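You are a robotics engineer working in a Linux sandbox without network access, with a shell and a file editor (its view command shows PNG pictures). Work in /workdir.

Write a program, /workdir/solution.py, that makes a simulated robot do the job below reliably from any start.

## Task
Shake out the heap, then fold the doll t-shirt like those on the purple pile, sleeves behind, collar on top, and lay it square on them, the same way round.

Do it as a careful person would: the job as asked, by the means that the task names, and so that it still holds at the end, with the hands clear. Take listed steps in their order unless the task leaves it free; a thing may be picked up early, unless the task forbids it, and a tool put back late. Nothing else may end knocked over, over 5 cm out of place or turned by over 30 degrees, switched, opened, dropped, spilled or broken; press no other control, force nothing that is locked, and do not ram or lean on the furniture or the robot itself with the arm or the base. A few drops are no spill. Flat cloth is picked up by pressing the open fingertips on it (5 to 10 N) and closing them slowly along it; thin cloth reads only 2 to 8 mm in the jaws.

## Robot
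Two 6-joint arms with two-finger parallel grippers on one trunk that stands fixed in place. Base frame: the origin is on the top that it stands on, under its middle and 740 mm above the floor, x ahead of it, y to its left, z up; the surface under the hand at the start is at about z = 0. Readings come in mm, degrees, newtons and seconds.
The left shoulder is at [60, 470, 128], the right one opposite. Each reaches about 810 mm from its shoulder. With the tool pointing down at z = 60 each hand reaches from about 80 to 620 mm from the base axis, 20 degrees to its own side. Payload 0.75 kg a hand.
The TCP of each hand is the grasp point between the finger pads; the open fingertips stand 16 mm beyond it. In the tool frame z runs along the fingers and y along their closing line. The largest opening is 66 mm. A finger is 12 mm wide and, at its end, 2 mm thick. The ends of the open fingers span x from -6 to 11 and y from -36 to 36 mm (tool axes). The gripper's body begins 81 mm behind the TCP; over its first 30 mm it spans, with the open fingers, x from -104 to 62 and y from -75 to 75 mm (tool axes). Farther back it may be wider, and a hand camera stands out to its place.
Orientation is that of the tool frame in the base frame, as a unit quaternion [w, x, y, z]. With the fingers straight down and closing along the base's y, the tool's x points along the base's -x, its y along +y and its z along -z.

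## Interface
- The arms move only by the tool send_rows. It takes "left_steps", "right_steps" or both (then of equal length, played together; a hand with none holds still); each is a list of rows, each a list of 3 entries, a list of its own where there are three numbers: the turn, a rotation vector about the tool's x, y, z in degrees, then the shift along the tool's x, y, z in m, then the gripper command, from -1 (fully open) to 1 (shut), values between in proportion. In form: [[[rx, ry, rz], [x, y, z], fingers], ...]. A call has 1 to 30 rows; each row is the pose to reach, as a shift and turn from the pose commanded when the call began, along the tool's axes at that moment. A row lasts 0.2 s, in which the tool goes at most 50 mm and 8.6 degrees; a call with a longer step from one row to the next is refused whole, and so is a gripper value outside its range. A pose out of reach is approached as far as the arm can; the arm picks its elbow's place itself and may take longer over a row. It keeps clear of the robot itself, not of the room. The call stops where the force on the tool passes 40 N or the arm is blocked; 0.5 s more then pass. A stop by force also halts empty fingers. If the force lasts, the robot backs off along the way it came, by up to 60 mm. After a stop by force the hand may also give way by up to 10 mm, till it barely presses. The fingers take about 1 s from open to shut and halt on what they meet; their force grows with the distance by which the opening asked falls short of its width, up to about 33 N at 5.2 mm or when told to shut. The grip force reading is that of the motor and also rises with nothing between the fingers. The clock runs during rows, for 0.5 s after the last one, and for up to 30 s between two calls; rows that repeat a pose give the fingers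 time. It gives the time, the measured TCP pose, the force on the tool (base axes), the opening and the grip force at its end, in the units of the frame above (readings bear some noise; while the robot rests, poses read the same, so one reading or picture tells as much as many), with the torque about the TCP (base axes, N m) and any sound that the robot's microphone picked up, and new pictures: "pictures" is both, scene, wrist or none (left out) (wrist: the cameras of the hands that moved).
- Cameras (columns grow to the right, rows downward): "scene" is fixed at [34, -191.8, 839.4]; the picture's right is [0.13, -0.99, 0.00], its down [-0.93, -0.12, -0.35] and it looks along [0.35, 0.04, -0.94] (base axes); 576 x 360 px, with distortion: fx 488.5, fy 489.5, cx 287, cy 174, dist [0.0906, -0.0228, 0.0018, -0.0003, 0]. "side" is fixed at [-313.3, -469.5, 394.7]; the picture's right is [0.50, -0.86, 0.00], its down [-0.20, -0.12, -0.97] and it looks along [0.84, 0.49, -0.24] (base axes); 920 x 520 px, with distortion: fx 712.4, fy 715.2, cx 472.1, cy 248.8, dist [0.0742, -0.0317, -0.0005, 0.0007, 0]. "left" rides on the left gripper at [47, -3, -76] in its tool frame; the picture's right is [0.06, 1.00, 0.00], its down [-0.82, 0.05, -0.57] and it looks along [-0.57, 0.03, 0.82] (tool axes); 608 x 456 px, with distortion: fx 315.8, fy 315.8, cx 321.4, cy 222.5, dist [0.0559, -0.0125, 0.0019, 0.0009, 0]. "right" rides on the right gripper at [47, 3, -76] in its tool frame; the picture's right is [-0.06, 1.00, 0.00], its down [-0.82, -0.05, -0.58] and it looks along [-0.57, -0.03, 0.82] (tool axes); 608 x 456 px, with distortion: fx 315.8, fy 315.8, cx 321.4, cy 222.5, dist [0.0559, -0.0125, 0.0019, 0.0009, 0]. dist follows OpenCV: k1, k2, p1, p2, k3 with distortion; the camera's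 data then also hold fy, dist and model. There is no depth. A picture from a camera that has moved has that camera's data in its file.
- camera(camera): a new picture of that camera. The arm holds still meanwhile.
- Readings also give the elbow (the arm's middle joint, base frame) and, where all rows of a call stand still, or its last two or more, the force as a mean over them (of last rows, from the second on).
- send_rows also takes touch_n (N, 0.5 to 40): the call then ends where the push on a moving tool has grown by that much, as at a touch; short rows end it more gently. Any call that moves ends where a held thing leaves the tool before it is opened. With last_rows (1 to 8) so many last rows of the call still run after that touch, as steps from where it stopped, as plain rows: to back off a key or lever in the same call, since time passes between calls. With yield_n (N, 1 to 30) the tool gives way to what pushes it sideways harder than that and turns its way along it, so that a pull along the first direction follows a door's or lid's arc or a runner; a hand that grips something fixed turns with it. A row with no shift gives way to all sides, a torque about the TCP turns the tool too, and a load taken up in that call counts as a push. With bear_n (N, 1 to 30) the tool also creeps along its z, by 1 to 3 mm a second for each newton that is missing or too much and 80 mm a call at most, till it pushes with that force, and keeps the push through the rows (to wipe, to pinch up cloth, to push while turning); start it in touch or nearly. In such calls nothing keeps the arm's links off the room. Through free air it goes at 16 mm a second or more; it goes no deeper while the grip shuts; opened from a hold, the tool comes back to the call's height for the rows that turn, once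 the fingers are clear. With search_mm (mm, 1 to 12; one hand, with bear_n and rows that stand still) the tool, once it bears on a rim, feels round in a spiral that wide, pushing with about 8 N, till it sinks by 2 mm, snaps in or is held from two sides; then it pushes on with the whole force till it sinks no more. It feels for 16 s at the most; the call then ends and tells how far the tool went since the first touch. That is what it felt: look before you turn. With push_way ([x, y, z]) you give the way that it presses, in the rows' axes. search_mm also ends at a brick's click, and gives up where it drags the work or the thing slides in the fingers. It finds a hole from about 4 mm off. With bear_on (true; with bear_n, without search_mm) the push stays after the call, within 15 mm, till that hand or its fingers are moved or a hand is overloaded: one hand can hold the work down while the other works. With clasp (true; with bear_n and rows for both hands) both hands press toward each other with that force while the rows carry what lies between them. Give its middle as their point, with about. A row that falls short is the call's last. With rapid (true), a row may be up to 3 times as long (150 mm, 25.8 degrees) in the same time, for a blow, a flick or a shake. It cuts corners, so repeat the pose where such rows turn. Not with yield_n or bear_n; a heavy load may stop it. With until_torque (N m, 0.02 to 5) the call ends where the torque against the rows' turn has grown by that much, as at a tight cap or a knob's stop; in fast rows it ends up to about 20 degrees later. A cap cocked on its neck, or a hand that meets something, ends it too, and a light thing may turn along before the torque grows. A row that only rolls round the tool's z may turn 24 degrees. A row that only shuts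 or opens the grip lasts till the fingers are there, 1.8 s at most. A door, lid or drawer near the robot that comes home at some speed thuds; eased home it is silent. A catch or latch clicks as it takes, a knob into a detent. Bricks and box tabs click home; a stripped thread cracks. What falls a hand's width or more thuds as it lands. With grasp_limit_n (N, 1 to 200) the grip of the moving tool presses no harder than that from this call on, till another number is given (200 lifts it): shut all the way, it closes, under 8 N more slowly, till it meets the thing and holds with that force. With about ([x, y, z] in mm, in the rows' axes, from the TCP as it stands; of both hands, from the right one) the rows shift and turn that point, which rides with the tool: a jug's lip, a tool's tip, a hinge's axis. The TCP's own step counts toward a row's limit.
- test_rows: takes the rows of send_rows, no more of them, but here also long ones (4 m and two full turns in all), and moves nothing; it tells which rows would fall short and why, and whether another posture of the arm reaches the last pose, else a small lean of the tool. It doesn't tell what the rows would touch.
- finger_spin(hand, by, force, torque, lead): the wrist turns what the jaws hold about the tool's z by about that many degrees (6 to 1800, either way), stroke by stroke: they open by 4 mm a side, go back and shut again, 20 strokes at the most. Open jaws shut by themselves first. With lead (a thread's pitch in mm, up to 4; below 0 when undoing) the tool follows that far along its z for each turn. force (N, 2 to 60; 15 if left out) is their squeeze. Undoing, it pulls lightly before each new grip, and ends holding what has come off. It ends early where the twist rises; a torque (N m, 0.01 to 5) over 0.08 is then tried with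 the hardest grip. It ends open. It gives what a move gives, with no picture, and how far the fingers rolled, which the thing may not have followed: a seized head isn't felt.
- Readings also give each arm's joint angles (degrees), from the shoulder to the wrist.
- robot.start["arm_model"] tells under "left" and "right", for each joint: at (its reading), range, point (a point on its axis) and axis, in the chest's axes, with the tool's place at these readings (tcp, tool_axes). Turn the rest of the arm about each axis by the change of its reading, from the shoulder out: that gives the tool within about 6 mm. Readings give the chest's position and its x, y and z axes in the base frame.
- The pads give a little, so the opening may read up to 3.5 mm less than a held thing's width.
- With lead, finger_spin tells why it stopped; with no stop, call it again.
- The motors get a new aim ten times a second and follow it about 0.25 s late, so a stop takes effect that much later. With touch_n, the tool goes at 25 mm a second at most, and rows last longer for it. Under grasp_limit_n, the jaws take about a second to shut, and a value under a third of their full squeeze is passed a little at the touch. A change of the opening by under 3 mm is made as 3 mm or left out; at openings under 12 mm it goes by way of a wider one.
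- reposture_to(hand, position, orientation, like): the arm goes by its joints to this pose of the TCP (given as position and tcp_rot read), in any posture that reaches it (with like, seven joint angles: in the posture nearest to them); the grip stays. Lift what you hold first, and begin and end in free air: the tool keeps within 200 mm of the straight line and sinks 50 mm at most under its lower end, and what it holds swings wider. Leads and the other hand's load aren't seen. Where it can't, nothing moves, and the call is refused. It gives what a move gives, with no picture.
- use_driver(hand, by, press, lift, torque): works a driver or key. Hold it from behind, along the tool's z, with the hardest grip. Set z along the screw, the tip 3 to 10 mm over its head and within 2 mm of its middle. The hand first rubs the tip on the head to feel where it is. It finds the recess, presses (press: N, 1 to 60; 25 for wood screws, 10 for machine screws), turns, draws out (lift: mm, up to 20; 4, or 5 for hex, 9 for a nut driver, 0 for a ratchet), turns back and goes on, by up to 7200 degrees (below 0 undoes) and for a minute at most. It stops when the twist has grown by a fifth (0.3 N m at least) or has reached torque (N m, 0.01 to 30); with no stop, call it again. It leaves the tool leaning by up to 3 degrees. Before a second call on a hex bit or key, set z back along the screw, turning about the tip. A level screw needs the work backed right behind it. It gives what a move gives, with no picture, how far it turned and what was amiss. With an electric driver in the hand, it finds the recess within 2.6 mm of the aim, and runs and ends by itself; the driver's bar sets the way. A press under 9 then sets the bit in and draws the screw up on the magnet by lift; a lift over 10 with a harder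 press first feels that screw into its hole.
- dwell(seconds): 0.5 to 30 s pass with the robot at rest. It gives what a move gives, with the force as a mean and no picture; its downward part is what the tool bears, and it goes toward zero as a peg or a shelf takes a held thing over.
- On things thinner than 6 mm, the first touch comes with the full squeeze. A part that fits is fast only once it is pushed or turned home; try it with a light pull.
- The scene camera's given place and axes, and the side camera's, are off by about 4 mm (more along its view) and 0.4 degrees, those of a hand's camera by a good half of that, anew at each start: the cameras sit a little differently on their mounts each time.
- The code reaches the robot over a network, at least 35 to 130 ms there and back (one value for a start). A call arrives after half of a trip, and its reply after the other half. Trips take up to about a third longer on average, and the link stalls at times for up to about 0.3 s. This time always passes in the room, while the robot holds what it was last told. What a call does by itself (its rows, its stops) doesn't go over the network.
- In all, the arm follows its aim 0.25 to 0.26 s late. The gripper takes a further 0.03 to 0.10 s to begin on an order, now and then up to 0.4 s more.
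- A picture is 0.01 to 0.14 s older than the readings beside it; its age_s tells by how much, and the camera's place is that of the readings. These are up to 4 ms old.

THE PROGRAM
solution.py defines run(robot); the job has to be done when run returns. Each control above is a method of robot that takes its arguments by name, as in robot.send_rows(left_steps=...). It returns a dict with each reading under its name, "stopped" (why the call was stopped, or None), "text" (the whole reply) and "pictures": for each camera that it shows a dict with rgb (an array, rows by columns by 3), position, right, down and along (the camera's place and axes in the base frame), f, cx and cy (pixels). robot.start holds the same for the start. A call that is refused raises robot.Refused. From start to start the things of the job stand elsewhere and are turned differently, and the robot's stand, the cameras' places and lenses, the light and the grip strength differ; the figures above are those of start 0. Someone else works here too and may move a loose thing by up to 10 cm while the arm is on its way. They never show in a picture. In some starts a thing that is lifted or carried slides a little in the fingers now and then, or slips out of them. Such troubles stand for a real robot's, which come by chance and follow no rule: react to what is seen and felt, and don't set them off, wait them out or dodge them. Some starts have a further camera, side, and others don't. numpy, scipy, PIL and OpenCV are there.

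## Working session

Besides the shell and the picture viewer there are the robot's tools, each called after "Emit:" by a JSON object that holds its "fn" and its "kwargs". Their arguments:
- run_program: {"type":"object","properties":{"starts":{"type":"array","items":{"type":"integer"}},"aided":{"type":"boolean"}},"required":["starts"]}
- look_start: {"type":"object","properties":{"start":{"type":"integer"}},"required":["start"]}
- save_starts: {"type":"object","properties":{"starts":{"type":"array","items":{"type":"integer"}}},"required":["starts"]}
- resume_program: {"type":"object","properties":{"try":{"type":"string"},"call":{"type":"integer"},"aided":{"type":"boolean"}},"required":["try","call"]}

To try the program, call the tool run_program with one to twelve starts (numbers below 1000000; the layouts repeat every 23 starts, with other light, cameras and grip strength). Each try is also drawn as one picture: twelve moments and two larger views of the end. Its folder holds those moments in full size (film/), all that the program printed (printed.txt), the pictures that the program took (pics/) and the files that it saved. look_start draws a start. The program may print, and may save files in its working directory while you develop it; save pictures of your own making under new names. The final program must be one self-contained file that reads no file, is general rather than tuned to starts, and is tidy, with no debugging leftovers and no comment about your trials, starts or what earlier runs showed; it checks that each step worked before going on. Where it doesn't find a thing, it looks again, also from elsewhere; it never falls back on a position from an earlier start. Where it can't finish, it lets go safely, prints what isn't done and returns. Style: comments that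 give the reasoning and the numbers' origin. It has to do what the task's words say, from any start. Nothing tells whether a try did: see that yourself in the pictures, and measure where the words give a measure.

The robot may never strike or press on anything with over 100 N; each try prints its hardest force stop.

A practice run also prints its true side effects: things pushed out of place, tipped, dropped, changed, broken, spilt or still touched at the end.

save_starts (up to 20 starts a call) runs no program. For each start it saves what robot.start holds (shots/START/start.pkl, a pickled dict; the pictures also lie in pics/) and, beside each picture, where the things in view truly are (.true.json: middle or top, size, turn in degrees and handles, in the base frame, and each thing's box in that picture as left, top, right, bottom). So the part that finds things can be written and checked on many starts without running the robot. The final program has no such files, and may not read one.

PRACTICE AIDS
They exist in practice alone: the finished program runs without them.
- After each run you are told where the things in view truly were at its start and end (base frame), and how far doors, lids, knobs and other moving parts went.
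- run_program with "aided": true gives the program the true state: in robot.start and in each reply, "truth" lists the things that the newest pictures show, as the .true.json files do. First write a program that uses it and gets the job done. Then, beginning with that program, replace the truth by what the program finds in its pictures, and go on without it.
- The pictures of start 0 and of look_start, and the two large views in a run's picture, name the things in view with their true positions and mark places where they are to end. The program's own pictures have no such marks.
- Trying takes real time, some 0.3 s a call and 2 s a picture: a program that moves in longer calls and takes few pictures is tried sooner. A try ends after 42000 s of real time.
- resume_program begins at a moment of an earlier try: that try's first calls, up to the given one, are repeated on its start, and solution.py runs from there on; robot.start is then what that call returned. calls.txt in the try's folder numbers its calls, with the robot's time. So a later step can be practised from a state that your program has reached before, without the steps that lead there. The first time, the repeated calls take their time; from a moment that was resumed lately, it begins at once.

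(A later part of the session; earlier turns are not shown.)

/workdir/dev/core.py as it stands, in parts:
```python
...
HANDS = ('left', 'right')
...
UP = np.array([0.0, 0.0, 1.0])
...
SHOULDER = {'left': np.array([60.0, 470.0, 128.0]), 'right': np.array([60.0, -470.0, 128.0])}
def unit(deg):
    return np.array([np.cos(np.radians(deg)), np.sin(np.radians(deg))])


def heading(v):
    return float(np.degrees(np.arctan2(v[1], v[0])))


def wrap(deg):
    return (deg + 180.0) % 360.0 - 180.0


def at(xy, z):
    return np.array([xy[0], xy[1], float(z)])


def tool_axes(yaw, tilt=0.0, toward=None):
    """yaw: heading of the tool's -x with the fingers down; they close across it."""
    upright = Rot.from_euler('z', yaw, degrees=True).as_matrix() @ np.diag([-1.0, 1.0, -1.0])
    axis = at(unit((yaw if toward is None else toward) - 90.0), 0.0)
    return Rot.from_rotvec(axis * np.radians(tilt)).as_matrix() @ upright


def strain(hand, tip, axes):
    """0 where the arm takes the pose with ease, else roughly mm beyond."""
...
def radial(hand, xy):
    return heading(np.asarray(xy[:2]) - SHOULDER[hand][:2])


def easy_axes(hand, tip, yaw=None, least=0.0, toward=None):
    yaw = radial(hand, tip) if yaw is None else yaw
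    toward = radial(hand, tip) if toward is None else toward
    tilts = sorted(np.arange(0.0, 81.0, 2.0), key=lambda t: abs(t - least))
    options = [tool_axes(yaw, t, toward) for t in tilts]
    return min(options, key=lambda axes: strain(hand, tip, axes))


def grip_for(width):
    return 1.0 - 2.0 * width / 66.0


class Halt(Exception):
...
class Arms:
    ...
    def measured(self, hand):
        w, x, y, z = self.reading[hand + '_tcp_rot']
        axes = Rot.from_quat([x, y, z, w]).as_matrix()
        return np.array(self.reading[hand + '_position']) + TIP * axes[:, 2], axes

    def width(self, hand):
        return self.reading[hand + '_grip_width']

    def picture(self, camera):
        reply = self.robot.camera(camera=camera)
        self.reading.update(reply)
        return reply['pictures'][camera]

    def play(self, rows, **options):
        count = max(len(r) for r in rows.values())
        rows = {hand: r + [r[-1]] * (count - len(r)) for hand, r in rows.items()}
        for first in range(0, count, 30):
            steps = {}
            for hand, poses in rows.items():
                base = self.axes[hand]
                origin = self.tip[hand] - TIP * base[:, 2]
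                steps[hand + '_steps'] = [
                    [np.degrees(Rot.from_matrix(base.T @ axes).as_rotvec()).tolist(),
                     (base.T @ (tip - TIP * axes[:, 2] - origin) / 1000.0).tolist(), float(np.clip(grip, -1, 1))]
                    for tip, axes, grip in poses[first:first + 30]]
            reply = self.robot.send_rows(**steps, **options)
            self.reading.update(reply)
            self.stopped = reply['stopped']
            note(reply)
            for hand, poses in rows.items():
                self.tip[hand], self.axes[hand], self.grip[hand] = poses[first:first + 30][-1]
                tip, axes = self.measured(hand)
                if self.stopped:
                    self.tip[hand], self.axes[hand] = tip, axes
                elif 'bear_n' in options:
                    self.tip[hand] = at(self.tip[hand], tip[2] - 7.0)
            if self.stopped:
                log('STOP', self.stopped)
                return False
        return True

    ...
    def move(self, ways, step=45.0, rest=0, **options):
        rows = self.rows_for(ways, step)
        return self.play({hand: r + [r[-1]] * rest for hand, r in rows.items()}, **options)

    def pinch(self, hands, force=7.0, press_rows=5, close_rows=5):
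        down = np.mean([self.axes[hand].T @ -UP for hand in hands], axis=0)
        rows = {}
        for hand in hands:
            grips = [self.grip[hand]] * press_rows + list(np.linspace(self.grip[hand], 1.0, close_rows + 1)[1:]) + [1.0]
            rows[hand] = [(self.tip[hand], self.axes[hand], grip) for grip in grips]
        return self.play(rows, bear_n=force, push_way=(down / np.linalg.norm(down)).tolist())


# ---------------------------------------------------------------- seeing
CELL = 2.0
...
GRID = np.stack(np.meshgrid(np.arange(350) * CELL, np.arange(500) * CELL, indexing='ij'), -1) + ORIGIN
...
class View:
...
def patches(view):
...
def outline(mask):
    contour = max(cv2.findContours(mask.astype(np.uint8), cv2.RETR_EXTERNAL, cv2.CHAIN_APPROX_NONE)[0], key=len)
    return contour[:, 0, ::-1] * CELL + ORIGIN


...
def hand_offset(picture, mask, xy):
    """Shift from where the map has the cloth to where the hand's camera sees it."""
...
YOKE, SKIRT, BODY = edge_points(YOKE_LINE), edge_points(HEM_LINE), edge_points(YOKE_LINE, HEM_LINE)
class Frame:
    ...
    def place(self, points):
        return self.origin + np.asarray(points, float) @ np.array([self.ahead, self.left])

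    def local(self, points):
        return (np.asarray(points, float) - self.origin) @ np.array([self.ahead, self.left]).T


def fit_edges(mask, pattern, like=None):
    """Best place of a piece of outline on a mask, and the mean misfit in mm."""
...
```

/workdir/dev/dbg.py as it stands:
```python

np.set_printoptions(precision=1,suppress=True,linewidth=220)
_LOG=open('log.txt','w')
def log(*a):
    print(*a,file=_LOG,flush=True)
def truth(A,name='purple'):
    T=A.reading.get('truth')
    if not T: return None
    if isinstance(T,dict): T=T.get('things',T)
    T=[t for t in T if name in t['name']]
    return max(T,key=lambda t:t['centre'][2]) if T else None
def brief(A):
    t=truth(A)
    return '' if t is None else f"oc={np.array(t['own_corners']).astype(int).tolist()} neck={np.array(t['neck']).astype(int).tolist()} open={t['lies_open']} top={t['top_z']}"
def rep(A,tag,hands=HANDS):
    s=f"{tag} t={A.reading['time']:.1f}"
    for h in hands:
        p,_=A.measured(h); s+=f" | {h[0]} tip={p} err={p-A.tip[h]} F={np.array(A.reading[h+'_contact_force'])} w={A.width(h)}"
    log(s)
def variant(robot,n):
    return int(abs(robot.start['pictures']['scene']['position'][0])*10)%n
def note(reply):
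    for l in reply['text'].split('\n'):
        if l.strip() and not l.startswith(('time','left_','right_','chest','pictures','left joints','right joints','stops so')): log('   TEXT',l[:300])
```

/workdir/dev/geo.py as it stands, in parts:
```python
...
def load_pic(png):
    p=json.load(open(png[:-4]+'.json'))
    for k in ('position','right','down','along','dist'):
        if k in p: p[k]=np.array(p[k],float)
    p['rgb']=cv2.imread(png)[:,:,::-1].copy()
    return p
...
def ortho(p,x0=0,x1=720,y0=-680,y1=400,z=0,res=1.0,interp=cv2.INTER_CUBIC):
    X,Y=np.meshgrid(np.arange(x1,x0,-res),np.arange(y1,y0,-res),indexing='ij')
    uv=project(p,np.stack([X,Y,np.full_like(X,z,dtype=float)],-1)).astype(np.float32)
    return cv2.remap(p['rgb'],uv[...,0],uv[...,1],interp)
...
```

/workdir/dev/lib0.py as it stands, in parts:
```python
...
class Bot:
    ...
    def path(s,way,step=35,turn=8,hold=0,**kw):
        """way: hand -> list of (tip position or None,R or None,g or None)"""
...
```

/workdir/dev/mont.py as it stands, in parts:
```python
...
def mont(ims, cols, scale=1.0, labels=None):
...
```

```bash
cd /workdir && for d in runs/010_*; do echo == $d; grep -E "MISS|^pinch|STOP" $d/log.txt | cut -c1-230; done | head -120
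```

```text
== runs/010_start0
pinch t=11.8 | l tip=[320.4 -45.9  -0.1] err=[-4.2 -2.6  7. ] F=[-0.4  1.2 10. ] w=0.0 | r tip=[ 516.1 -161.5    4.8] err=[0.5 6.2 7. ] F=[-8.9 -3.5  9.1] w=1.7
MISS left -2.6 -4.9 0.0
MISS right 0.9 4.8 1.7
pinch t=18.6 | l tip=[335.5 -50.7   1. ] err=[ 4.9 -2.   7. ] F=[-3.1  6.1 10.1] w=2.0 | r tip=[ 516.6 -161.4    4.8] err=[1.  6.3 7. ] F=[-7.1 -1.9  9.6] w=1.7
MISS left 1.0 3.5 2.0
pinch t=54.2 | l tip=[419.5  59.4   3.5] err=[ 0.5 -6.8  7. ] F=[-3.1  2.2 10.3] w=4.1 | r tip=[ 426.2 -129.9    7.5] err=[5.3 2.  7. ] F=[-0.7 -1.9 11.6] w=6.1
MISS left 2.5 -4.1 4.1
MISS right 2.2 -2.3 6.1
STOP stopped in row 9 (right hand): the arm was blocked (upper arm on something outside); the commanded pose is now the measured one
pinch t=78.1 | l tip=[146.4  52.7   2.3] err=[ 7.2 -6.4  7. ] F=[ 0.8  3.3 10. ] w=2.7 | r tip=[147.7 -90.8   6. ] err=[4.3 4.1 7. ] F=[-0.2 -3.1 14. ] w=2.0
MISS left 4.6 5.9 2.7
MISS right 1.9 -3.4 2.0
STOP stopped in row 12 (left hand): the arm was blocked (arm near the other arm); the commanded pose is now the measured one
pinch t=94.5 | l tip=[356.3 -23.5  62.5] err=[-14.4 137.8   7. ] F=[-4.6  7.4  4. ] w=0.0 | r tip=[383.4 -87.4  62.8] err=[   7.4 -117.9    7. ] F=[ 5.2 -8.   5.4] w=0.0
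MISS right -99.0 -68.9 0.0
MISS left -132.9 48.1 0.0
pinch t=105.8 | l tip=[345.6 -32.9   2. ] err=[-19.4 122.8   7. ] F=[-6.8 10.5 10.9] w=0.0 | r tip=[375.3 -89.7   4.2] err=[   5.3 -114.9    7. ] F=[ 3.3 -8.2 11.3] w=2.7
MISS right -97.6 -65.5 2.7
MISS left -121.7 37.0 0.0
== runs/010_start1
pinch t=11.4 | l tip=[312.9 -97.1   5.6] err=[2.1 2.1 7. ] F=[-3.2  8.3  6.4] w=1.8 | r tip=[ 424.2 -286.1    4.4] err=[4.9 5.2 7. ] F=[-2.8  1.2  8.4] w=2.2
MISS left -4.1 2.8 1.8
MISS right 3.7 2.5 2.2
== runs/010_start10
pinch t=15.9 | l tip=[294.6 -45.1   7.1] err=[-2.1 -7.8  7. ] F=[-1.7  3.5  9.4] w=6.2 | r tip=[ 418.6 -214.     4.3] err=[3.1 5.7 7. ] F=[-2.1 -0.7  9.6] w=1.8
MISS left 3.2 -5.2 6.2
MISS right 2.8 2.9 1.8
pinch t=41.5 | l tip=[410.9  13.8   3.1] err=[-0.3 -8.3  7. ] F=[-2.   1.7  9.4] w=4.6 | r tip=[ 425.4 -160.3   12.9] err=[2.7 3.5 7. ] F=[-3.1 -2.   9.3] w=2.0
MISS left 3.4 -5.4 4.6
MISS right 1.3 1.0 2.0
pinch t=66.5 | l tip=[159.1 137.4   2.9] err=[ 1.9 -5.5  7. ] F=[-0.1  3.7 11.6] w=2.8 | r tip=[404.3 -46.    6.2] err=[0.6 4.8 7. ] F=[-3.7 -2.3 11.5] w=1.6
MISS left 2.8 0.2 2.8
MISS right 1.1 2.6 1.6
pinch t=88.6 | l tip=[314.4 144.9   5.1] err=[-1.6 -8.8  7. ] F=[-1.  -0.6 10.1] w=2.0 | r tip=[ 278.  -182.4    4.1] err=[1.8 6.  7. ] F=[-2.6 -1.1  9.3] w=6.0
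MISS left 2.8 -6.8 2.0
MISS right 2.9 2.2 6.0
== runs/010_start19
pinch t=11.1 | l tip=[ 299.3 -131.6    8.9] err=[2.4 1.6 7. ] F=[ 3.5 -6.3 12.9] w=1.0 | r tip=[ 468.6 -265.9    4.6] err=[3.3 7.5 7. ] F=[-3.2  1.9 10.3] w=2.4
MISS left -3.6 2.9 1.0
MISS right 3.4 5.1 2.4
pinch t=37.5 | l tip=[418.9  34.2  10.1] err=[ 2.1 -2.4  7. ] F=[-5.8  4.9  8.5] w=0.0 | r tip=[ 434.  -154.8    7.8] err=[1.  4.8 7. ] F=[-4.5 -1.4  9.2] w=3.5
MISS left 0.2 0.1 0.0
MISS right 0.9 3.0 3.5
pinch t=43.1 | l tip=[412.9  30.    9.9] err=[ 2.2 -1.3  7. ] F=[-2.6  1.6  8.8] w=2.1 | r tip=[ 434.2 -154.7    7.8] err=[1.2 4.9 7. ] F=[-4.5 -1.2 10. ] w=3.5
MISS left -0.5 0.9 2.1
STOP stopped in row 9 (right hand): the arm was blocked; the commanded pose is now the measured one
pinch t=70.8 | l tip=[454.5  66.7   6.2] err=[-1.4 -7.8  7. ] F=[-4.   2.4 10.1] w=0.0 | r tip=[219.6 133.3   2. ] err=[2.4 6.2 7. ] F=[-0.5 -3.1 10.3] w=0.0
MISS left 1.5 -6.5 0.0
MISS right 3.6 -0.8 0.0
pinch t=76.7 | l tip=[448.8  62.3   6. ] err=[-0.6 -7.5  7. ] F=[ 2.7 -3.9 11.1] w=0.0 | r tip=[224.6 126.6   2. ] err=[4.1 6.9 7. ] F=[-0.5 -0.4 10.5] w=1.8
MISS left 1.8 -5.8 0.0
MISS right 4.7 -2.3 1.8
== runs/010_start3
pinch t=14.9 | l tip=[372.7 -39.5   5.9] err=[ 4.2 -2.1  7. ] F=[-0.3 -1.7 10.6] w=2.0 | r tip=[ 445.7 -234.     1. ] err=[4.3 5.5 7. ] F=[ 0.6 -0.2 10.7] w=0.0
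MISS left 1.0 2.5 2.0
MISS right 3.6 2.5 0.0
pinch t=25.6 | l tip=[372.6 -39.5   5.9] err=[ 4.1 -2.1  7. ] F=[ 0.3 -1.3  9.8] w=2.0 | r tip=[ 438.8 -221.5    0.7] err=[ 2.1 11.6  7. ] F=[-0.6  1.9 11.2] w=4.2
MISS right 4.8 8.8 4.2
pinch t=55.9 | l tip=[414.4  59.9   1.1] err=[10.3  0.3  7. ] F=[0.  1.7 9.5] w=6.2 | r tip=[ 416.  -175.     0.2] err=[ 2.3 11.3  7. ] F=[-1.8 -0.6 10.2] w=3.9
MISS left 3.3 8.2 6.2
MISS right 5.9 7.3 3.9
STOP stopped in row 7 (right hand): the arm was blocked (upper arm on something outside); the commanded pose is now the measured one
pinch t=81.4 | l tip=[328.  129.9   1.3] err=[  0.3 -14.    7. ] F=[ 0.3 -1.6 10.3] w=2.2 | r tip=[168.6 164.    5.2] err=[5.1 3.  7. ] F=[ 0.  10.3 10.3] w=2.2
MISS left 8.2 -8.5 2.2
MISS right 0.7 -4.6 2.2
pinch t=97.3 | l tip=[  93.6 -139.    67. ] err=[-58.1  76.1   7. ] F=[-0.7 -1.9  3.7] w=0.0 | r tip=[ 344.9 -142.4   57.3] err=[-21.5 -28.8   7. ] F=[1.1 1.7 3.5] w=0.0
MISS right -39.0 -1.4 0.0
MISS left -85.0 -49.4 0.0
pinch t=102.4 | l tip=[ 102.8 -135.5   27.3] err=[-53.   72.6   7. ] F=[-1.1 -0.6  4.6] w=0.0 | r tip=[ 338.2 -145.4   -1.2] err=[-21.1 -35.4   7. ] F=[ 1.6 -1.3 12.6] w=0.0
MISS right -43.8 -5.9 0.0
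MISS left -81.0 -44.6 0.0
== runs/010_start4
pinch t=19.5 | l tip=[233.7 -75.4   3.5] err=[2.6 1.7 7. ] F=[-4.   8.2  9.9] w=0.0 | r tip=[ 415.9 -212.5    4.3] err=[4.3 5.3 7. ] F=[-0.6  1.8  8.5] w=2.6
MISS left -3.8 3.0 0.0
MISS right 3.6 1.7 2.6
pinch t=29.9 | l tip=[239.1 -81.6   3.4] err=[2.8 1.6 7. ] F=[-3.7  8.7 10.1] w=0.0 | r tip=[ 415.9 -212.6    4.4] err=[4.3 5.2 7.1] F=[-0.7  2.1  8. ] w=2.6
MISS left -3.7 3.2 0.0
== runs/010_start5
pinch t=12.0 | l tip=[ 270.1 -101.     3.1] err=[11.1  0.2  7. ] F=[ 2.1  0.9 11.2] w=1.8 | r tip=[ 418.2 -252.3    8.1] err=[2.7 3.3 7. ] F=[-0.8 -0.5 10.6] w=2.0
MISS left 0.4 10.5 1.8
MISS right 1.1 1.3 2.0
pinch t=43.1 | l tip=[411.9  84.    5.3] err=[ 5.9 -0.8  7. ] F=[-4.   5.   8.8] w=5.8 | r tip=[ 425.3 -139.3    9.5] err=[1.5 3.5 7. ] F=[-5.  -2.8 10.1] w=6.0
MISS left 1.5 3.8 5.8
MISS right 0.4 1.6 6.0
STOP stopped in row 9 (right hand): the arm was blocked; the commanded pose is now the measured one
pinch t=66.3 | l tip=[151.8  89.7   6. ] err=[ 0.5 -7.2  7. ] F=[-1.4 -2.5 10.7] w=2.0 | r tip=[ 365.1 -193.4    5.7] err=[-4.2  8.2  7. ] F=[-7.1 -4.9 10.1] w=3.0
MISS left 4.2 -1.3 2.0
MISS right -0.7 8.9 3.0
pinch t=87.8 | l tip=[376.1  29.8   4.8] err=[-2.1 -9.   7. ] F=[-5.2  5.2  8.9] w=2.5 | r tip=[ 211.1 -236.6    4.2] err=[-1.2  5.9  7. ] F=[-0.3  3.1 10.5] w=3.0
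MISS left 3.0 -7.0 2.5
MISS right 1.2 4.3 3.0
== runs/010_start6
pinch t=15.2 | l tip=[ 336.1 -103.3    5.5] err=[-0.6 -4.   7. ] F=[-1.  -0.5  9.4] w=3.5 | r tip=[ 450.3 -292.9    5.1] err=[5.  6.3 7. ] F=[ 0.4  1.8 11.3] w=2.3
MISS left 0.4 -2.3 3.5
MISS right 4.2 3.7 2.3
pinch t=42.4 | l tip=[205.4 123.5  51.7] err=[-21.8  51.4   7. ] F=[-1.6 -0.9  4.5] w=0.0 | r tip=[387.1 -10.4  48.3] err=[ -5.5 -68.6   7. ] F=[14.7 21.6  1.4] w=0.0
MISS left -58.8 -1.1 0.0
MISS right -63.6 -32.5 0.0
pinch t=48.9 | l tip=[213.9 120.8   3.5] err=[-18.9  54.5   7. ] F=[-1.2  5.3  6.2] w=0.0 | r tip=[388.8 -14.    3.9] err=[  0.5 -65.4   7. ] F=[-2.  -1.1 10. ] w=2.1
MISS left -60.6 2.8 0.0
MISS right -57.7 -35.9 2.1
```

```bash
cd /workdir && cat runs/010_start19/log.txt | cut -c1-330 | head -60; ls runs/010_start19 runs/010_start19/pics | head -70; cat shots/0/pics/*scene*.true.json 2>/dev/null | head -c 3000 || ls shots/0
```

```text
variant 5
LOOK oc=[[308, -297, 2], [356, -275, 21], [462, -276, 3], [309, -123, 1]] neck=[448, -227, 8] open=0.27 top=62.0
left [ 298. -122.] -107.89579708143857 [-0.1 -0.4 -0.9]
right [ 462. -258.] 37.456742284599876 [ 0.3  0.2 -0.9]
hover t=5.7 | l tip=[ 295.8 -113.5   21.6] err=[-1.1  5.7 -8.4] F=[-8.1 15.6  0.9] w=38.1 | r tip=[ 455.7 -261.4   28.9] err=[-3.6 -2.  -1.1] F=[-7.5 -3.8  1.3] w=38.1
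left offset [ -0. -14.] 0.9828741550445557
right offset [  6. -14.] 0.9742554426193237
pinch t=11.1 | l tip=[ 299.3 -131.6    8.9] err=[2.4 1.6 7. ] F=[ 3.5 -6.3 12.9] w=1.0 | r tip=[ 468.6 -265.9    4.6] err=[3.3 7.5 7. ] F=[-3.2  1.9 10.3] w=2.4
MISS left -3.6 2.9 1.0
MISS right 3.4 5.1 2.4
lift t=15.8 | l tip=[316.6 127.4 378.1] err=[-3.4 -2.6 -1.9] F=[-4.8  5.2 -8.6] w=1.0 | r tip=[ 321.6 -215.8  373.2] err=[ 1.6  4.2 -6.8] F=[7.4 6.8 9.6] w=2.1
shake t=19.1 | l tip=[315.7 131.2 379.8] err=[-4.3  1.2 -0.2] F=[ -6.2   6.9 -10.6] w=1.0 | r tip=[ 319.2 -218.7  374.8] err=[-0.8  1.3 -5.2] F=[-5.2 -5.5 -9.5] w=2.1
oc=[[316, 66, 105], [311, -181, 108], [320, -223, 379], [326, 127, 371]] neck=[391, -70, 294] open=0.31 top=385.0
lay t=22.8 | l tip=[351.1 136.7  11.1] err=[ 1.1  3.7 -3.9] F=[ 7.2 -8.8 -4.4] w=1.0 | r tip=[ 351.2 -222.5    8. ] err=[ 1.2  0.5 -7. ] F=[ 7.3  7.4 -2.8] w=2.1
LOOK oc=[[195, 53, 5], [192, -179, 2], [354, -252, 12], [371, 131, 11]] neck=[451, -74, 2] open=0.77 top=35.0
yoke [455.  -57.7] 2.0 1.0738284928458077
left [420.7  36.2] -88.0 [ 0.  -0.4 -0.9]
right [ 427.3 -153.6] 92.0 [-0.   0.4 -0.9]
hover t=32.1 | l tip=[417.1  44.6  30.8] err=[-1.7  6.1  0.8] F=[-8.3  8.2  0.7] w=33.2 | r tip=[ 422.8 -156.4   27.8] err=[-2.2 -0.8 -2.2] F=[-4.7 -2.2  1.1] w=33.2
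left offset [-2. -2.] 0.9661561846733093
right offset [ 8. -4.] 0.9936623573303223
pinch t=37.5 | l tip=[418.9  34.2  10.1] err=[ 2.1 -2.4  7. ] F=[-5.8  4.9  8.5] w=0.0 | r tip=[ 434.  -154.8    7.8] err=[1.  4.8 7. ] F=[-4.5 -1.4  9.2] w=3.5
MISS left 0.2 0.1 0.0
MISS right 0.9 3.0 3.5
pinch t=43.1 | l tip=[412.9  30.    9.9] err=[ 2.2 -1.3  7. ] F=[-2.6  1.6  8.8] w=2.1 | r tip=[ 434.2 -154.7    7.8] err=[1.2 4.9 7. ] F=[-4.5 -1.2 10. ] w=3.5
MISS left -0.5 0.9 2.1
lift t=45.7 | l tip=[330.1  49.6 363. ] err=[  0.1  -3.5 -17. ] F=[-0.8 -1.6 -3.9] w=2.1 | r tip=[ 329.9 -142.7  375.7] err=[-0.1  0.4 -4.3] F=[-5.4 -6.8 -9.2] w=3.1
shake t=48.9 | l tip=[324.3  51.6 374. ] err=[-5.7 -1.5 -6. ] F=[ -5.8  10.8 -10.3] w=2.1 | r tip=[ 327.4 -141.8  375.9] err=[-2.6  1.4 -4.1] F=[ -6.5  -6.9 -10.8] w=3.1
oc=[[326, 73, 71], [333, -175, 71], [297, -183, 279], [323, 113, 293]] neck=[355, -61, 369] open=0.16 top=386.0
lay t=53.0 | l tip=[168.2  54.8  11.2] err=[ 3.2  1.7 -0.8] F=[ 1.2 -1.   4.3] w=2.1 | r tip=[ 167.8 -141.4   15.1] err=[2.8 1.7 3.1] F=[-0.5  1.6  4.5] w=3.1
   TEXT the right upper arm leant on something, up to 27 N
   TEXT stopped in row 9 (right hand): the arm was blocked; the commanded pose is now the measured one
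STOP stopped in row 9 (right hand): the arm was blocked; the commanded pose is now the measured one
LOOK oc=[[460, 81, 2], [457, -172, 12], [239, -168, 12], [208, 140, 1]] neck=[130, -59, 2] open=0.92 top=25.0
body [124.  -33.6] -180.0 2.384733282857471
left [454.   86.4] -42.90294806914222 [ 0.2 -0.2 -1. ]
right [216. 146.] 35.6186054089094 [ 0.3  0.2 -0.9]
hover t=61.5 | l tip=[448.2  90.2  27.6] err=[-3.6  1.7 -2.4] F=[-7.9  8.5  0.7] w=31.8 | r tip=[212.9 141.5  27.5] err=[-2.4 -1.6 -2.5] F=[ -2.8 -18.    0.5] w=32.2
left offset [  4. -14.] 0.9795135259628296
right offset [  2. -16.] 0.9582010507583618
pinch t=70.8 | l tip=[454.5  66.7   6.2] err=[-1.4 -7.8  7. ] F=[-4.   2.4 10.1] w=0.0 | r tip=[219.6 133.3   2. ] err=[2.4 6.2 7. ] F=[-0.5 -3.1 10.3] w=0.0
MISS left 1.5 -6.5 0.0
MISS right 3.6 -0.8 0.0
pinch t=76.7 | l tip=[448.8  62.3   6. ] err=[-0.6 -7.5  7. ] F=[ 2.7 -3.9 11.1] w=0.0 | r tip=[224.6 126.6   2. ] err=[4.1 6.9 7. ] F=[-0.5 -0.4 10.5] w=1.8
MISS left 1.8 -5.8 0.0
MISS right 4.7 -2.3 1.8
runs/010_start19:
calls.txt
film
film.png
log.txt
pics
printed.txt
solution.py

runs/010_start19/pics:
000_left.json
000_left.png
000_right.json
000_right.png
000_scene.json
000_scene.png
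000_side.json
000_side.png
002_scene.json
002_scene.png
004_left.json
004_left.png
005_right.json
005_right.png
016_scene.json
016_scene.png
018_left.json
018_left.png
019_right.json
019_right.png
030_side.json
030_side.png
035_scene.json
035_scene.png
037_left.json
037_left.png
038_right.json
038_right.png
{"time_s": 0.0, "things": [{"name": "purple doll t-shirt", "centre": [400.0, -124.0, 21.0], "corners": [[324.0, -51.0, 10.0], [357.0, -231.0, 14.0], [522.0, -165.0, 4.0], [403.0, -42.0, 27.0]], "top_z": 62.0, "own_corners": [[365.0, -219.0, 2.0], [409.0, -189.0, 21.0], [513.0, -172.0, 3.0], [336.0, -48.0, 1.0]], "lies_open": 0.26, "neck": [491.0, -126.0, 8.0], "box": [227, 89, 331, 193]}, {"name": "scrap tray", "centre": [235.0, 200.0, 11.0], "size": [85.0, 70.0, 22.0], "yaw": -86.0, "tilt": 0, "foot_top_z": [0.0, 22.0], "box": [44, 188, 106, 233]}, {"name": "blue eye", "centre": [314.0, 317.0, 64.0], "size": [24.0, 24.0, 35.0], "yaw": -90.0, "tilt": 0, "foot_top_z": [47.0, 82.0], "box": [-4, 140, 7, 148]}, {"name": "folded doll t-shirt", "centre": [313.0, -485.0, 30.0], "size": [163.0, 178.0, 20.0], "yaw": -68.0, "tilt": 0, "foot_top_z": [20.0, 40.0], "box": [422, 167, 540, 268]}, {"name": "folded doll t-shirt", "centre": [319.0, -473.0, 10.0], "size": [163.0, 178.0, 20.0], "yaw": -70.0, "tilt": 0, "foot_top_z": [-2.0, 22.0], "box": [416, 166, 472, 267]}]}
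```

```bash
cd /workdir && cat dev/geo.py dev/mont.py | head -60; cat runs/010_start19/calls.txt | cut -c1-150 | sed -n 28,40p; python3 -c "
import sys; sys.path.insert(0,'dev')
from geo import *
im=ortho(load_pic('runs/010_start19/pics/035_scene.png'),60,620,-600,220,3,0.9)[:,:,::-1]
cv2.imwrite('view/a.png',(255*(im/255.)**.7).astype(np.uint8))"
```

```text
import numpy as np, cv2, json, pickle, glob
def load_pic(png):
    p=json.load(open(png[:-4]+'.json'))
    for k in ('position','right','down','along','dist'):
        if k in p: p[k]=np.array(p[k],float)
    p['rgb']=cv2.imread(png)[:,:,::-1].copy()
    return p
def project(p,P):
    d=np.asarray(P,float)-p['position']
    z=d@p['along']; z=np.where(z<1,1,z)
    x=d@p['right']/z; y=d@p['down']/z
    k1,k2,p1,p2,k3=p.get('dist',np.zeros(5))
    r2=np.minimum(x*x+y*y,2.5)
    s=1+k1*r2+k2*r2*r2+k3*r2**3
    xd=x*s+2*p1*x*y+p2*(r2+2*x*x); yd=y*s+p1*(r2+2*y*y)+2*p2*x*y
    return np.stack([p['cx']+p['f']*xd,p['cy']+p.get('fy',p['f'])*yd],-1)
def ortho(p,x0=0,x1=720,y0=-680,y1=400,z=0,res=1.0,interp=cv2.INTER_CUBIC):
    X,Y=np.meshgrid(np.arange(x1,x0,-res),np.arange(y1,y0,-res),indexing='ij')
    uv=project(p,np.stack([X,Y,np.full_like(X,z,dtype=float)],-1)).astype(np.float32)
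    return cv2.remap(p['rgb'],uv[...,0],uv[...,1],interp)
def grid(im,x1,y1,res,step=100):
    im=im.copy()
    h,w=im.shape[:2]
    for x in range(-1000,1000,step):
        r=int((x1-x)/res)
        if 0<=r<h: cv2.line(im,(0,r),(w,r),(0,255,255),1); cv2.putText(im,str(x),(2,r-2),0,.45,(255,255,255),1)
    for y in range(-1000,1000,step):
        c=int((y1-y)/res)
        if 0<=c<w: cv2.line(im,(c,0),(c,h),(0,255,255),1); cv2.putText(im,str(y),(c+2,12),0,.45,(255,255,255),1)
    return im
import cv2, numpy as np, sys
def mont(ims, cols, scale=1.0, labels=None):
    ims=[cv2.resize(i,None,fx=scale,fy=scale,interpolation=cv2.INTER_AREA if scale<1 else cv2.INTER_CUBIC) for i in ims]
    h=max(i.shape[0] for i in ims); w=max(i.shape[1] for i in ims)
    rows=(len(ims)+cols-1)//cols
    out=np.zeros((rows*h,cols*w,3),np.uint8)
    for k,i in enumerate(ims):
        r,c=divmod(k,cols); out[r*h:r*h+i.shape[0],c*w:c*w+i.shape[1]]=i
        if labels: cv2.putText(out,str(labels[k]),(c*w+4,r*h+16),0,0.55,(0,255,255),2)
    return out
if __name__=='__main__':
    out,cols,scale=sys.argv[1],int(sys.argv[2]),float(sys.argv[3])
    fs=sys.argv[4:]
    cv2.imwrite(out,mont([cv2.imread(f) for f in fs],cols,scale,[f.split('/')[-1][:-4] if '000_' not in f else f.split('/')[-3] for f in fs]))
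28 58.3 s camera
29 61.5 s send_rows
30 61.5 s camera
31 61.6 s camera
32 62.5 s send_rows
33 70.8 s send_rows
34 72.2 s send_rows
35 73.0 s send_rows
36 76.7 s send_rows
37 78.1 s send_rows
```

View /workdir/view/a.png

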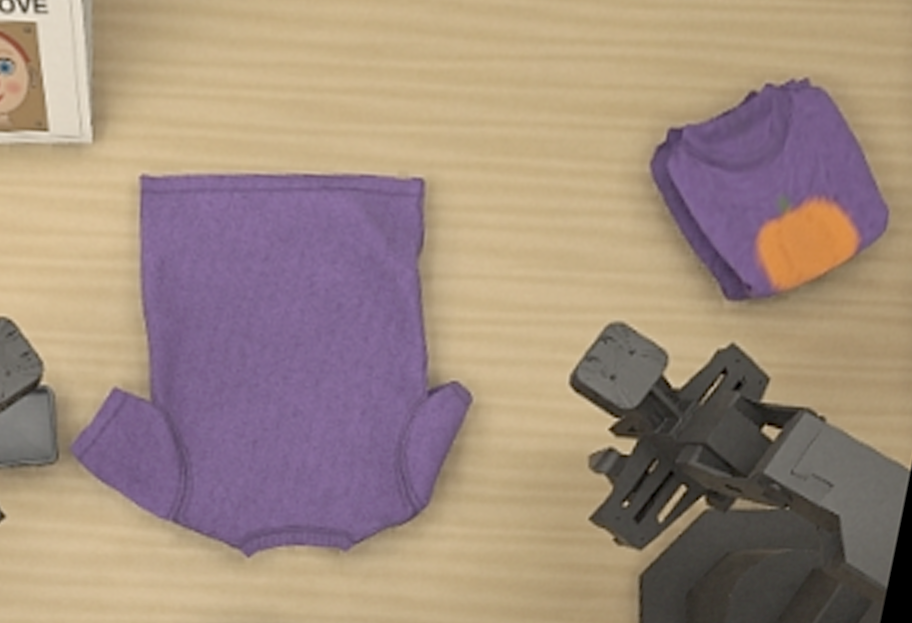

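```bash
cd /workdir && python3 dev/mont.py view/a.png 2 0.8 runs/010_start19/pics/037_left.png runs/010_start19/pics/038_right.png runs/010_start19/pics/018_left.png runs/010_start4/pics/004_left.png; cat runs/010_start19/pics/037_left.json
```

```text
{"position": [395.8, 135.4, 103.6], "right": [0.6383, 0.7696, -0.0154], "down": [0.5002, -0.3994, 0.7683], "along": [0.5851, -0.4982, -0.6399], "f": 315.8, "cx": 321.4, "cy": 222.5, "fy": 315.8, "dist": [0.0559, -0.0125, 0.0019, 0.0009, 0], "model": "radial", "age_s": 0.074}
```

View /workdir/view/a.png

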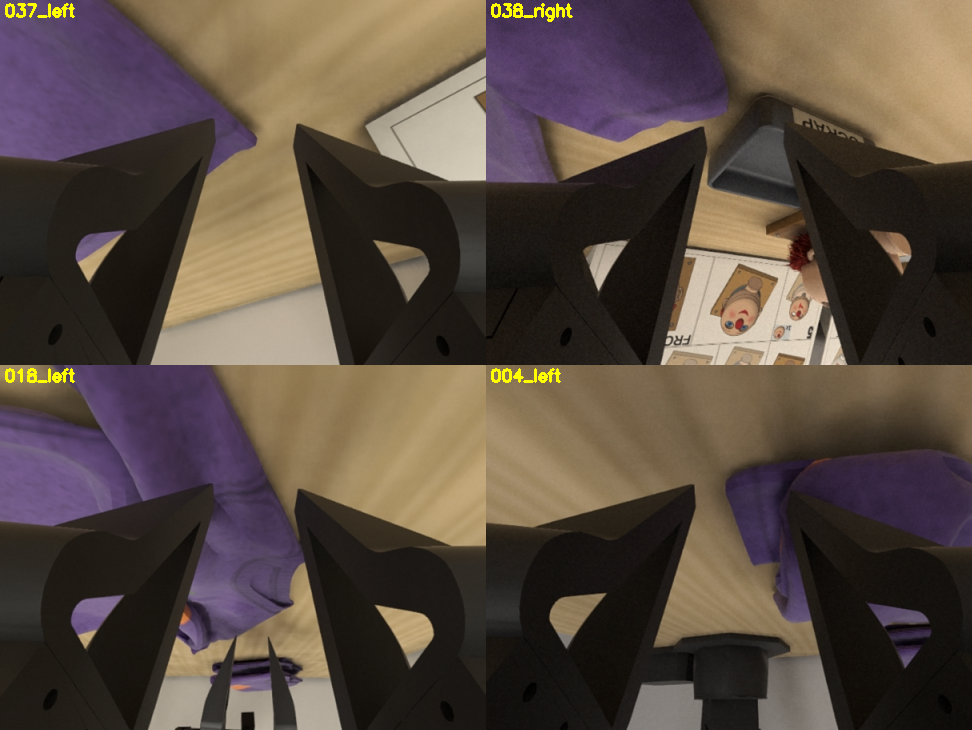

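```bash
cd /workdir
cat > dev/e7.py <<'E'
def run(robot):
    A=Arms(robot)
    log(A.reading['text'][:1500])
    A.move({'right':[(np.array([330,-300,200.]),tool_axes(30,10))],'left':[(np.array([330,200,200.]),tool_axes(-40,10))]})
    v=View(A.picture('scene'))
    T=[]
    for i,r in enumerate((0,-5,5,-10,10)): T.append((430-50*i,25,r,36))
    for i,r in enumerate((0,-7,7)): T.append((420-75*i,-25+100,r,36))
    T=T[5:]+T[:5]
    for i,r in enumerate((0,-7,7)): T.append((405-70*i,-5,r,20))
    for x,y,roll,w in T:
        W={};G={'left':np.array([x,y]),'right':np.array([x,-92-y])}
        R={}
        for h in HANDS:
            edge=y>50
            yaw=0 if edge else (-60 if h=='left' else 60)
            R[h]=tool_axes(yaw,20,radial(h,G[h]) if not edge else yaw)
            if edge: R[h]=tool_axes(yaw,10)
            R[h]=Rot.from_rotvec(at(unit(yaw),0)*np.radians(roll)).as_matrix()@R[h]
        A.move({h:[(at(A.tip[h],max(A.tip[h][2],35)),None,grip_for(w)),(at(G[h],35),R[h]),(at(G[h],10),)] for h in HANDS})
        A.pinch(HANDS,7)
        s=f"x={x} y={y} roll={roll} w={w}"
        for h in HANDS:
            p,ax=A.measured(h); s+=f" | {h[0]} w={A.width(h)} z={p[2]:.1f} slope={np.degrees(np.arcsin(ax[2,1])):.1f}"
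            A.picture(h)
        log(s)
        A.move({h:[(None,None,grip_for(w))] for h in HANDS},rest=2)
    A.move({'right':[(np.array([330,-400,200.]),tool_axes(10,10))],'left':[(np.array([330,300,200.]),tool_axes(-10,10))]})
    A.picture('scene')
E
cat dev/core.py dev/dbg.py dev/e7.py > solution.py
```

```text
(no output)
```

Emit:
{"fn": "resume_program", "kwargs": {"try": "010_start19", "call": 28, "aided": true}}

```text
start 19: the program ran to its end; ended at 187 s after 59 calls; force stops 0; side effects: none; picture: runs/011_start19/film.png
truly, at the start (base frame, mm): purple doll t-shirt middle [358.0, -210.0, 21.0], its own corners (two of the hem, then the upper outer ends) [[308.0, -297.0, 2.0], [356.0, -275.0, 21.0], [462.0, -276.0, 3.0], [309.0, -123.0, 1.0]], the middle of its top edge [448.0, -227.0, 8.0], 27% lying open; blue eye middle [314.0, 353.0, 64.0], turned -90.0 degrees; blue eye middle [314.0, 317.0, 64.0], turned -90.0 degrees; leaflet middle [589.0, 335.0, 133.0], turned -90.0 degrees; scrap tray middle [235.0, 200.0, 11.0], turned -86.0 degrees; folded doll t-shirt middle [444.0, -480.0, 30.0], turned -62.0 degrees; folded doll t-shirt middle [449.0, -470.0, 10.0], turned -65.0 degrees
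truly, at the end (base frame, mm): purple doll t-shirt middle [288.0, -41.0, 6.0], its own corners (two of the hem, then the upper outer ends) [[406.0, 60.0, 9.0], [469.0, -125.0, 10.0], [260.0, -172.0, 3.0], [210.0, 149.0, 2.0]], the middle of its top edge [148.0, -58.0, 2.0], 84% lying open; blue eye middle [314.0, 317.0, 64.0], turned -90.0 degrees; blue eye middle [314.0, 353.0, 64.0], turned -90.0 degrees; folded doll t-shirt middle [444.0, -480.0, 30.0], turned -62.0 degrees; scrap tray middle [235.0, 200.0, 11.0], turned -86.0 degrees; folded doll t-shirt middle [449.0, -470.0, 10.0], turned -65.0 degrees; leaflet middle [589.0, 335.0, 133.0], turned -90.0 degrees
```

```bash
cd /workdir; cut -c1-200 runs/011_start19/log.txt; cat runs/011_start19/calls.txt | sed -n 27,45p | tr '\n' ';'
```

```text
taken
x=420 y=75 roll=0 w=36 | l w=4.5 z=3.4 slope=-0.8 | r w=5.9 z=2.3 slope=1.2
x=345 y=75 roll=-7 w=36 | l w=5.6 z=4.3 slope=-7.7 | r w=5.6 z=3.1 slope=-6.0
x=270 y=75 roll=7 w=36 | l w=2.4 z=2.9 slope=6.2 | r w=4.9 z=3.9 slope=8.1
x=430 y=25 roll=0 w=36 | l w=1.4 z=7.4 slope=3.2 | r w=1.8 z=3.8 slope=-5.6
   TEXT left hand out of reach, approached as far as the arm can: row 1 (row 1: the arm can't take that pose from this posture; short by 0.0 mm and 3.0 degrees)
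x=380 y=25 roll=-5 w=36 | l w=5.2 z=9.6 slope=-3.3 | r w=4.9 z=3.9 slope=-9.3
x=330 y=25 roll=5 w=36 | l w=5.2 z=8.5 slope=5.4 | r w=4.9 z=4.4 slope=2.2
x=280 y=25 roll=-10 w=36 | l w=1.8 z=9.7 slope=-11.3 | r w=0.0 z=3.2 slope=-10.7
x=230 y=25 roll=10 w=36 | l w=0.0 z=5.2 slope=6.7 | r w=2.4 z=5.9 slope=11.3
x=405 y=-5 roll=0 w=20 | l w=1.8 z=7.1 slope=1.0 | r w=0.0 z=6.7 slope=-1.8
x=335 y=-5 roll=-7 w=20 | l w=1.8 z=9.8 slope=-6.7 | r w=0.0 z=7.6 slope=-5.3
x=265 y=-5 roll=7 w=20 | l w=0.0 z=5.8 slope=3.6 | r w=0.0 z=4.7 slope=9.1
27 58.3 s send_rows;28 58.3 s camera;29 59.7 s send_rows;30 59.8 s camera;31 62.2 s send_rows;32 79.6 s send_rows;33 79.6 s camera;34 79.7 s camera;35 81.3 s send_rows;36 82.6 s send_rows;37 91.2 s send_rows;38 91.2 s camera;39 91.3 s camera;40 92.9 s send_rows;41 94.2 s send_rows;42 101.4 s send_rows;43 101.4 s camera;44 101.5 s camera;45 103.1 s send_rows;
```

```bash
cd /workdir && awk '{if(p!="" && $2-p>2.5) printf "%s:%.1f ", $1,$2-p; p=$2}' runs/011_start19/calls.txt; echo; for d in runs/010_*; do awk '{if(p!="" && $2-p>3.2) printf "%s:%.1f ", $1,$2-p; p=$2}' $d/calls.txt; echo; done; python3 -c "
import glob,sys; sys.path.insert(0,'dev')
from mont import *
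fs=sorted(glob.glob('runs/011_start19/pics/*_right.png'))[1:]
ims=[cv2.imread(f)[40:260,200:460] for f in fs]
ims=[(255*(i/255.)**.6).astype(np.uint8) for i in ims]
cv2.imwrite('view/a.png',mont(ims,4,1,[f[-13:-4] for f in fs]))"
```

```text
3:3.8 7:4.4 8:4.7 9:3.3 10:3.7 12:3.3 14:3.5 18:4.4 21:3.3 22:2.6 23:3.2 25:4.0 26:3.0 32:17.4 37:8.6 42:7.2 46:2.6 47:9.7 52:8.4 57:8.6 62:8.8 67:4.0 70:3.0 72:4.1 77:3.8 82:4.6 
3:4.0 7:3.7 10:3.5 11:4.4 13:3.5 15:3.4 17:3.7 21:13.1 23:3.2 25:4.3 33:4.8 42:3.8 45:9.0 
3:3.5 7:3.9 8:5.3 10:3.6 12:3.4 
3:3.3 7:8.5 8:5.2 10:3.6 12:3.4 14:3.5 18:3.8 20:3.3 22:4.1 24:3.4 26:4.2 30:3.7 33:4.1 39:9.8 40:4.2 42:3.7 
3:3.8 7:4.4 8:4.7 9:3.3 10:3.7 12:3.3 14:3.5 18:4.4 21:3.3 25:4.0 29:3.2 33:8.3 36:3.7 
7:9.0 10:8.4 11:5.0 13:3.4 15:3.3 17:3.5 21:8.4 23:3.2 25:4.0 33:7.3 36:3.3 38:3.6 
3:4.0 7:12.8 10:7.8 
3:4.2 7:4.6 8:4.9 9:3.2 10:3.5 12:3.4 14:3.8 18:8.6 20:3.2 22:4.1 30:4.8 33:3.6 39:8.5 40:3.3 41:6.6 42:3.3 
3:3.4 7:8.9 8:5.2 9:3.2 10:3.6 12:3.6 14:4.9 18:3.7 21:3.9 
```

View /workdir/view/a.png

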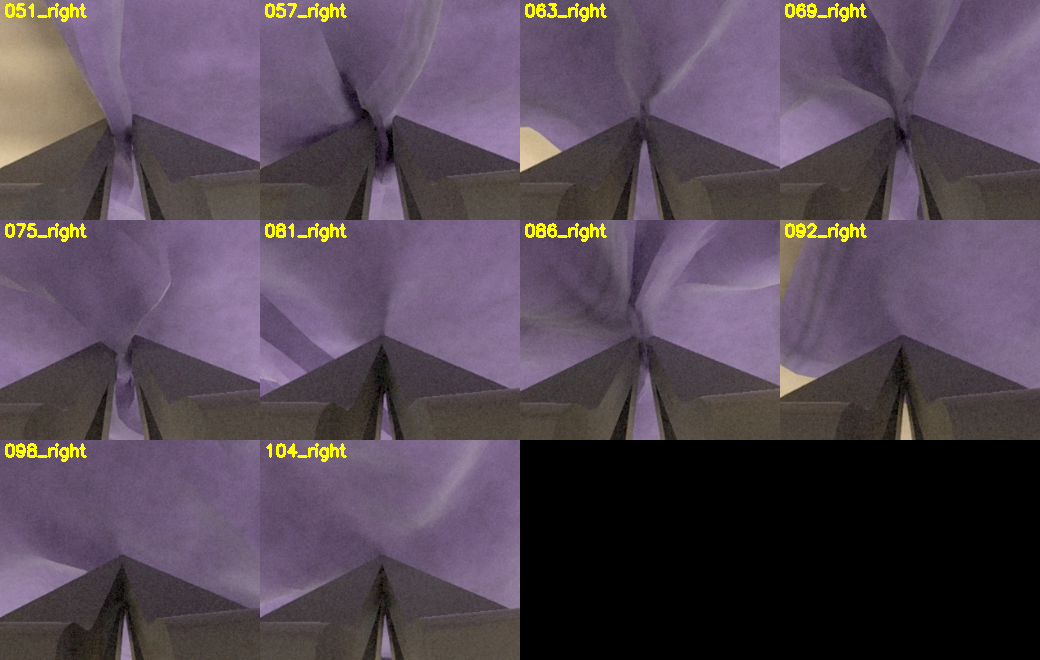

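```bash
cd /workdir
python3 - <<'E'
s=open('dev/core.py').read()
old=s[s.index("    def pinch(self, hands"):s.index("# ---------------------------------------------------------------- seeing")]
new='''    def pinch(self, sweeps, force=7.0, press_rows=5, close_rows=8):
        down = np.mean([self.axes[hand].T @ -UP for hand in sweeps], axis=0)
        rows = {}
        for hand, sweep in sweeps.items():
            tip, axes, grip = self.tip[hand], self.axes[hand], self.grip[hand]
            parts = [0.0] * press_rows + list(np.arange(1, close_rows + 1) / close_rows) + [1.0] * 2
            rows[hand] = [(tip + part * at(sweep, 0), axes, grip + part * (1.0 - grip)) for part in parts]
        return self.play(rows, bear_n=force, push_way=(down / np.linalg.norm(down)).tolist())


'''
s=s.replace(old,new)
s=s.replace('''        count = max(len(r) for r in rows.values())
        rows = {hand: r +''','''        count = max(len(r) for r in rows.values())
        for hand, r in rows.items():
            worst = max(r, key=lambda p: strain(hand, p[0], p[1]))
            if strain(hand, *worst[:2]) > 0: log('STRAIN', hand, worst[0], worst[1][:, 2], strain(hand, *worst[:2]))
        rows = {hand: r +''')
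s=s.replace("tilts = sorted(np.arange(0.0, 81.0, 2.0)","tilts = sorted(np.arange(-40.0, 81.0, 2.0)")
open('dev/core.py','w').write(s)
E
cat > dev/e8.py <<'E'
PARK={'left':np.array([300,400,200.]),'right':np.array([380,-470,200.])}
def park(A,hands=HANDS):
    W={}
    for h in hands:
        p=at(A.tip[h],max(A.tip[h][2],80))
        d=np.linalg.norm(p[:2]-SHOULDER[h][:2])
        mid=at(SHOULDER[h][:2]+max(d*.9,360)*unit(radial(h,p)*.6),130)
        W[h]=[(p,),(mid,tool_axes(radial(h,mid))),(PARK[h],tool_axes(radial(h,PARK[h])))]
    A.move(W,step=48)
def look(A):
    park(A)
    v=View(A.picture('scene')); t=truth(A); ps=patches(v); log('LOOK',brief(A))
    return v,min(ps,key=lambda p:np.linalg.norm(GRID[p].mean(0)-t['centre'][:2]))
def level_axes(h,G,closing,least=10):
    r=radial(h,G); yaw=min((closing+90,closing-90),key=lambda a:abs(wrap(a-r)))
    return easy_axes(h,at(G,20),yaw,least,toward=yaw),yaw
def take(A,m,plan,force=7):
    """plan: hand -> (centre, closing heading (the moving finger is on this side), width, sweep share, least tilt)"""
    G={h:np.array(p[0],float) for h,p in plan.items()}
    R={h:level_axes(h,G[h],p[1],p[4])[0] for h,p in plan.items()}
    for h in G: log(h,G[h],plan[h][1:],R[h][:,2])
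    ok=A.move({h:[(at(G[h],0)-110*R[h][:,2],R[h],grip_for(plan[h][2])),(at(G[h]-3*unit(radial(h,G[h])),35),)] for h in G}); rep(A,'hover')
    if not ok: raise Halt('blocked')
    T={};S={}
    for h in G:
        S[h],q=hand_offset(A.picture(h),m,G[h]); log(h,'offset',S[h],q)
        T[h]=G[h]+S[h]
    todo=list(G)
    for k in range(2):
        A.move({h:[(at(T[h]-3*unit(radial(h,G[h])),10),)] for h in todo}); rep(A,'down')
        A.pinch({h:-plan[h][3]*plan[h][2]/2*unit(plan[h][1]) for h in todo},force); rep(A,'pinch')
        todo=[h for h in todo if A.width(h)<0.9]
        if not todo: return S
        A.move({h:[(None,None,grip_for(plan[h][2]+6)),(at(A.tip[h],30),),(at(T[h],30),)] for h in todo})
        for h in todo: T[h]=T[h]-6*unit(plan[h][1])
    raise Halt('pinch')
def let_go(A,ways,width=26,wipe=16):
    A.move({h:[(None,None,grip_for(width)),(A.tip[h]+at(wipe*d,4),),(A.tip[h]+at(wipe*1.5*d,45),)] for h,d in ways.items()},step=15)
def arc(a,b,rise,n=6):
    return [at(a+(b-a)*(1-np.cos(t))/2,8+rise*np.sin(t)+b[2]*0) for t in np.linspace(0,np.pi,n+1)[1:]]
def flip(A,h,f,S,side,half,end_z=12):
    p=A.measured(h)[0]; g=f.local(p[:2]-S); d=side*g[1]-half
    e=f.place([g[0],side*(half-d)])+S; log(h,'flip',g,d)
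    way=[at(p[:2]+(e-p[:2])*(1-np.cos(t))/2,p[2]+(.75*d+5)*np.sin(t)+end_z*t/np.pi) for t in np.linspace(0,np.pi,7)[1:]]
    A.move({h:[(q,) for q in way]},step=25); rep(A,'flipped',[h])
    A.picture('scene')
    let_go(A,{h:-side*f.left})
def away(A,h,f,side):
    A.move({h:[(A.tip[h]+at(side*f.left*110,50),)]})
def run(robot):
    A=Arms(robot)
    try:
        A.move({'right':[(np.array([330,-300,200.]),tool_axes(30,0))]})
        v,m=look(A)
        f,c=fit_edges(m,BODY); log('body',f.origin,f.angle,c)
        L=1 if f.left[1]>0 else -1; sides={'left':L,'right':-L}
        o=f.local(outline(m)); plan={}
        for h,s in sides.items():
            q=o[(o[:,0]>-190)]; q=q[np.argmax(s*q[:,1])]; log(h,'tip',q)
            d=np.array([-70,s*115])-q; d/=np.linalg.norm(d)
            plan[h]=(f.place(q+22*d),f.angle+heading(-d),44,1,0)
        plan['left']=plan['left'][:0]+(plan['left'][0]+[0,-6],)+plan['left'][1:]
        S=take(A,m,plan)
        for h,s in sides.items():
            flip(A,h,f,S[h],s,78)
            if h=='left': away(A,h,f,s)
        v,m=look(A)
        o=f.local(outline(m)); plan={}
        for h,s in sides.items():
            q=o[np.argmax(s*o[:,1]-o[:,0])]; log(h,'corner',q)
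            if h=='left': plan[h]=(f.place(q+[14,-s*14]),f.angle+s*90,40,1,0)
            else: plan[h]=(f.place(q+[20,-s*13]),f.angle+180,42,1,20)
        S=take(A,m,plan)
        for h,s in sides.items():
            flip(A,h,f,S[h],s,68)
            if h=='left': away(A,h,f,s)
        v,m=look(A)
    except Halt as e: print('halt',e)
E
cat dev/core.py dev/dbg.py dev/e8.py > solution.py
```

```text
(no output)
```

Emit:
{"fn": "resume_program", "kwargs": {"try": "010_start19", "call": 28, "aided": true}}

```text
start 19: the program ran to its end; ended at 82 s after 18 calls; force stops 0; side effects: doll tee is still touched; picture: runs/012_start19/film.png
truly, at the start (base frame, mm): purple doll t-shirt middle [358.0, -210.0, 21.0], its own corners (two of the hem, then the upper outer ends) [[308.0, -297.0, 2.0], [356.0, -275.0, 21.0], [462.0, -276.0, 3.0], [309.0, -123.0, 1.0]], the middle of its top edge [448.0, -227.0, 8.0], 27% lying open; blue eye middle [314.0, 353.0, 64.0], turned -90.0 degrees; blue eye middle [314.0, 317.0, 64.0], turned -90.0 degrees; leaflet middle [589.0, 335.0, 133.0], turned -90.0 degrees; scrap tray middle [235.0, 200.0, 11.0], turned -86.0 degrees; folded doll t-shirt middle [444.0, -480.0, 30.0], turned -62.0 degrees; folded doll t-shirt middle [449.0, -470.0, 10.0], turned -65.0 degrees
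truly, at the end (base frame, mm): purple doll t-shirt middle [283.0, -46.0, 9.0], its own corners (two of the hem, then the upper outer ends) [[465.0, 38.0, 14.0], [410.0, -176.0, 11.0], [258.0, -61.0, 18.0], [226.0, -78.0, 10.0]], the middle of its top edge [132.0, -60.0, 2.0], 54% lying open; scrap tray middle [235.0, 200.0, 11.0], turned -86.0 degrees; blue eye middle [314.0, 317.0, 64.0], turned -90.0 degrees; blue eye middle [314.0, 353.0, 64.0], turned -90.0 degrees
halt blocked
```

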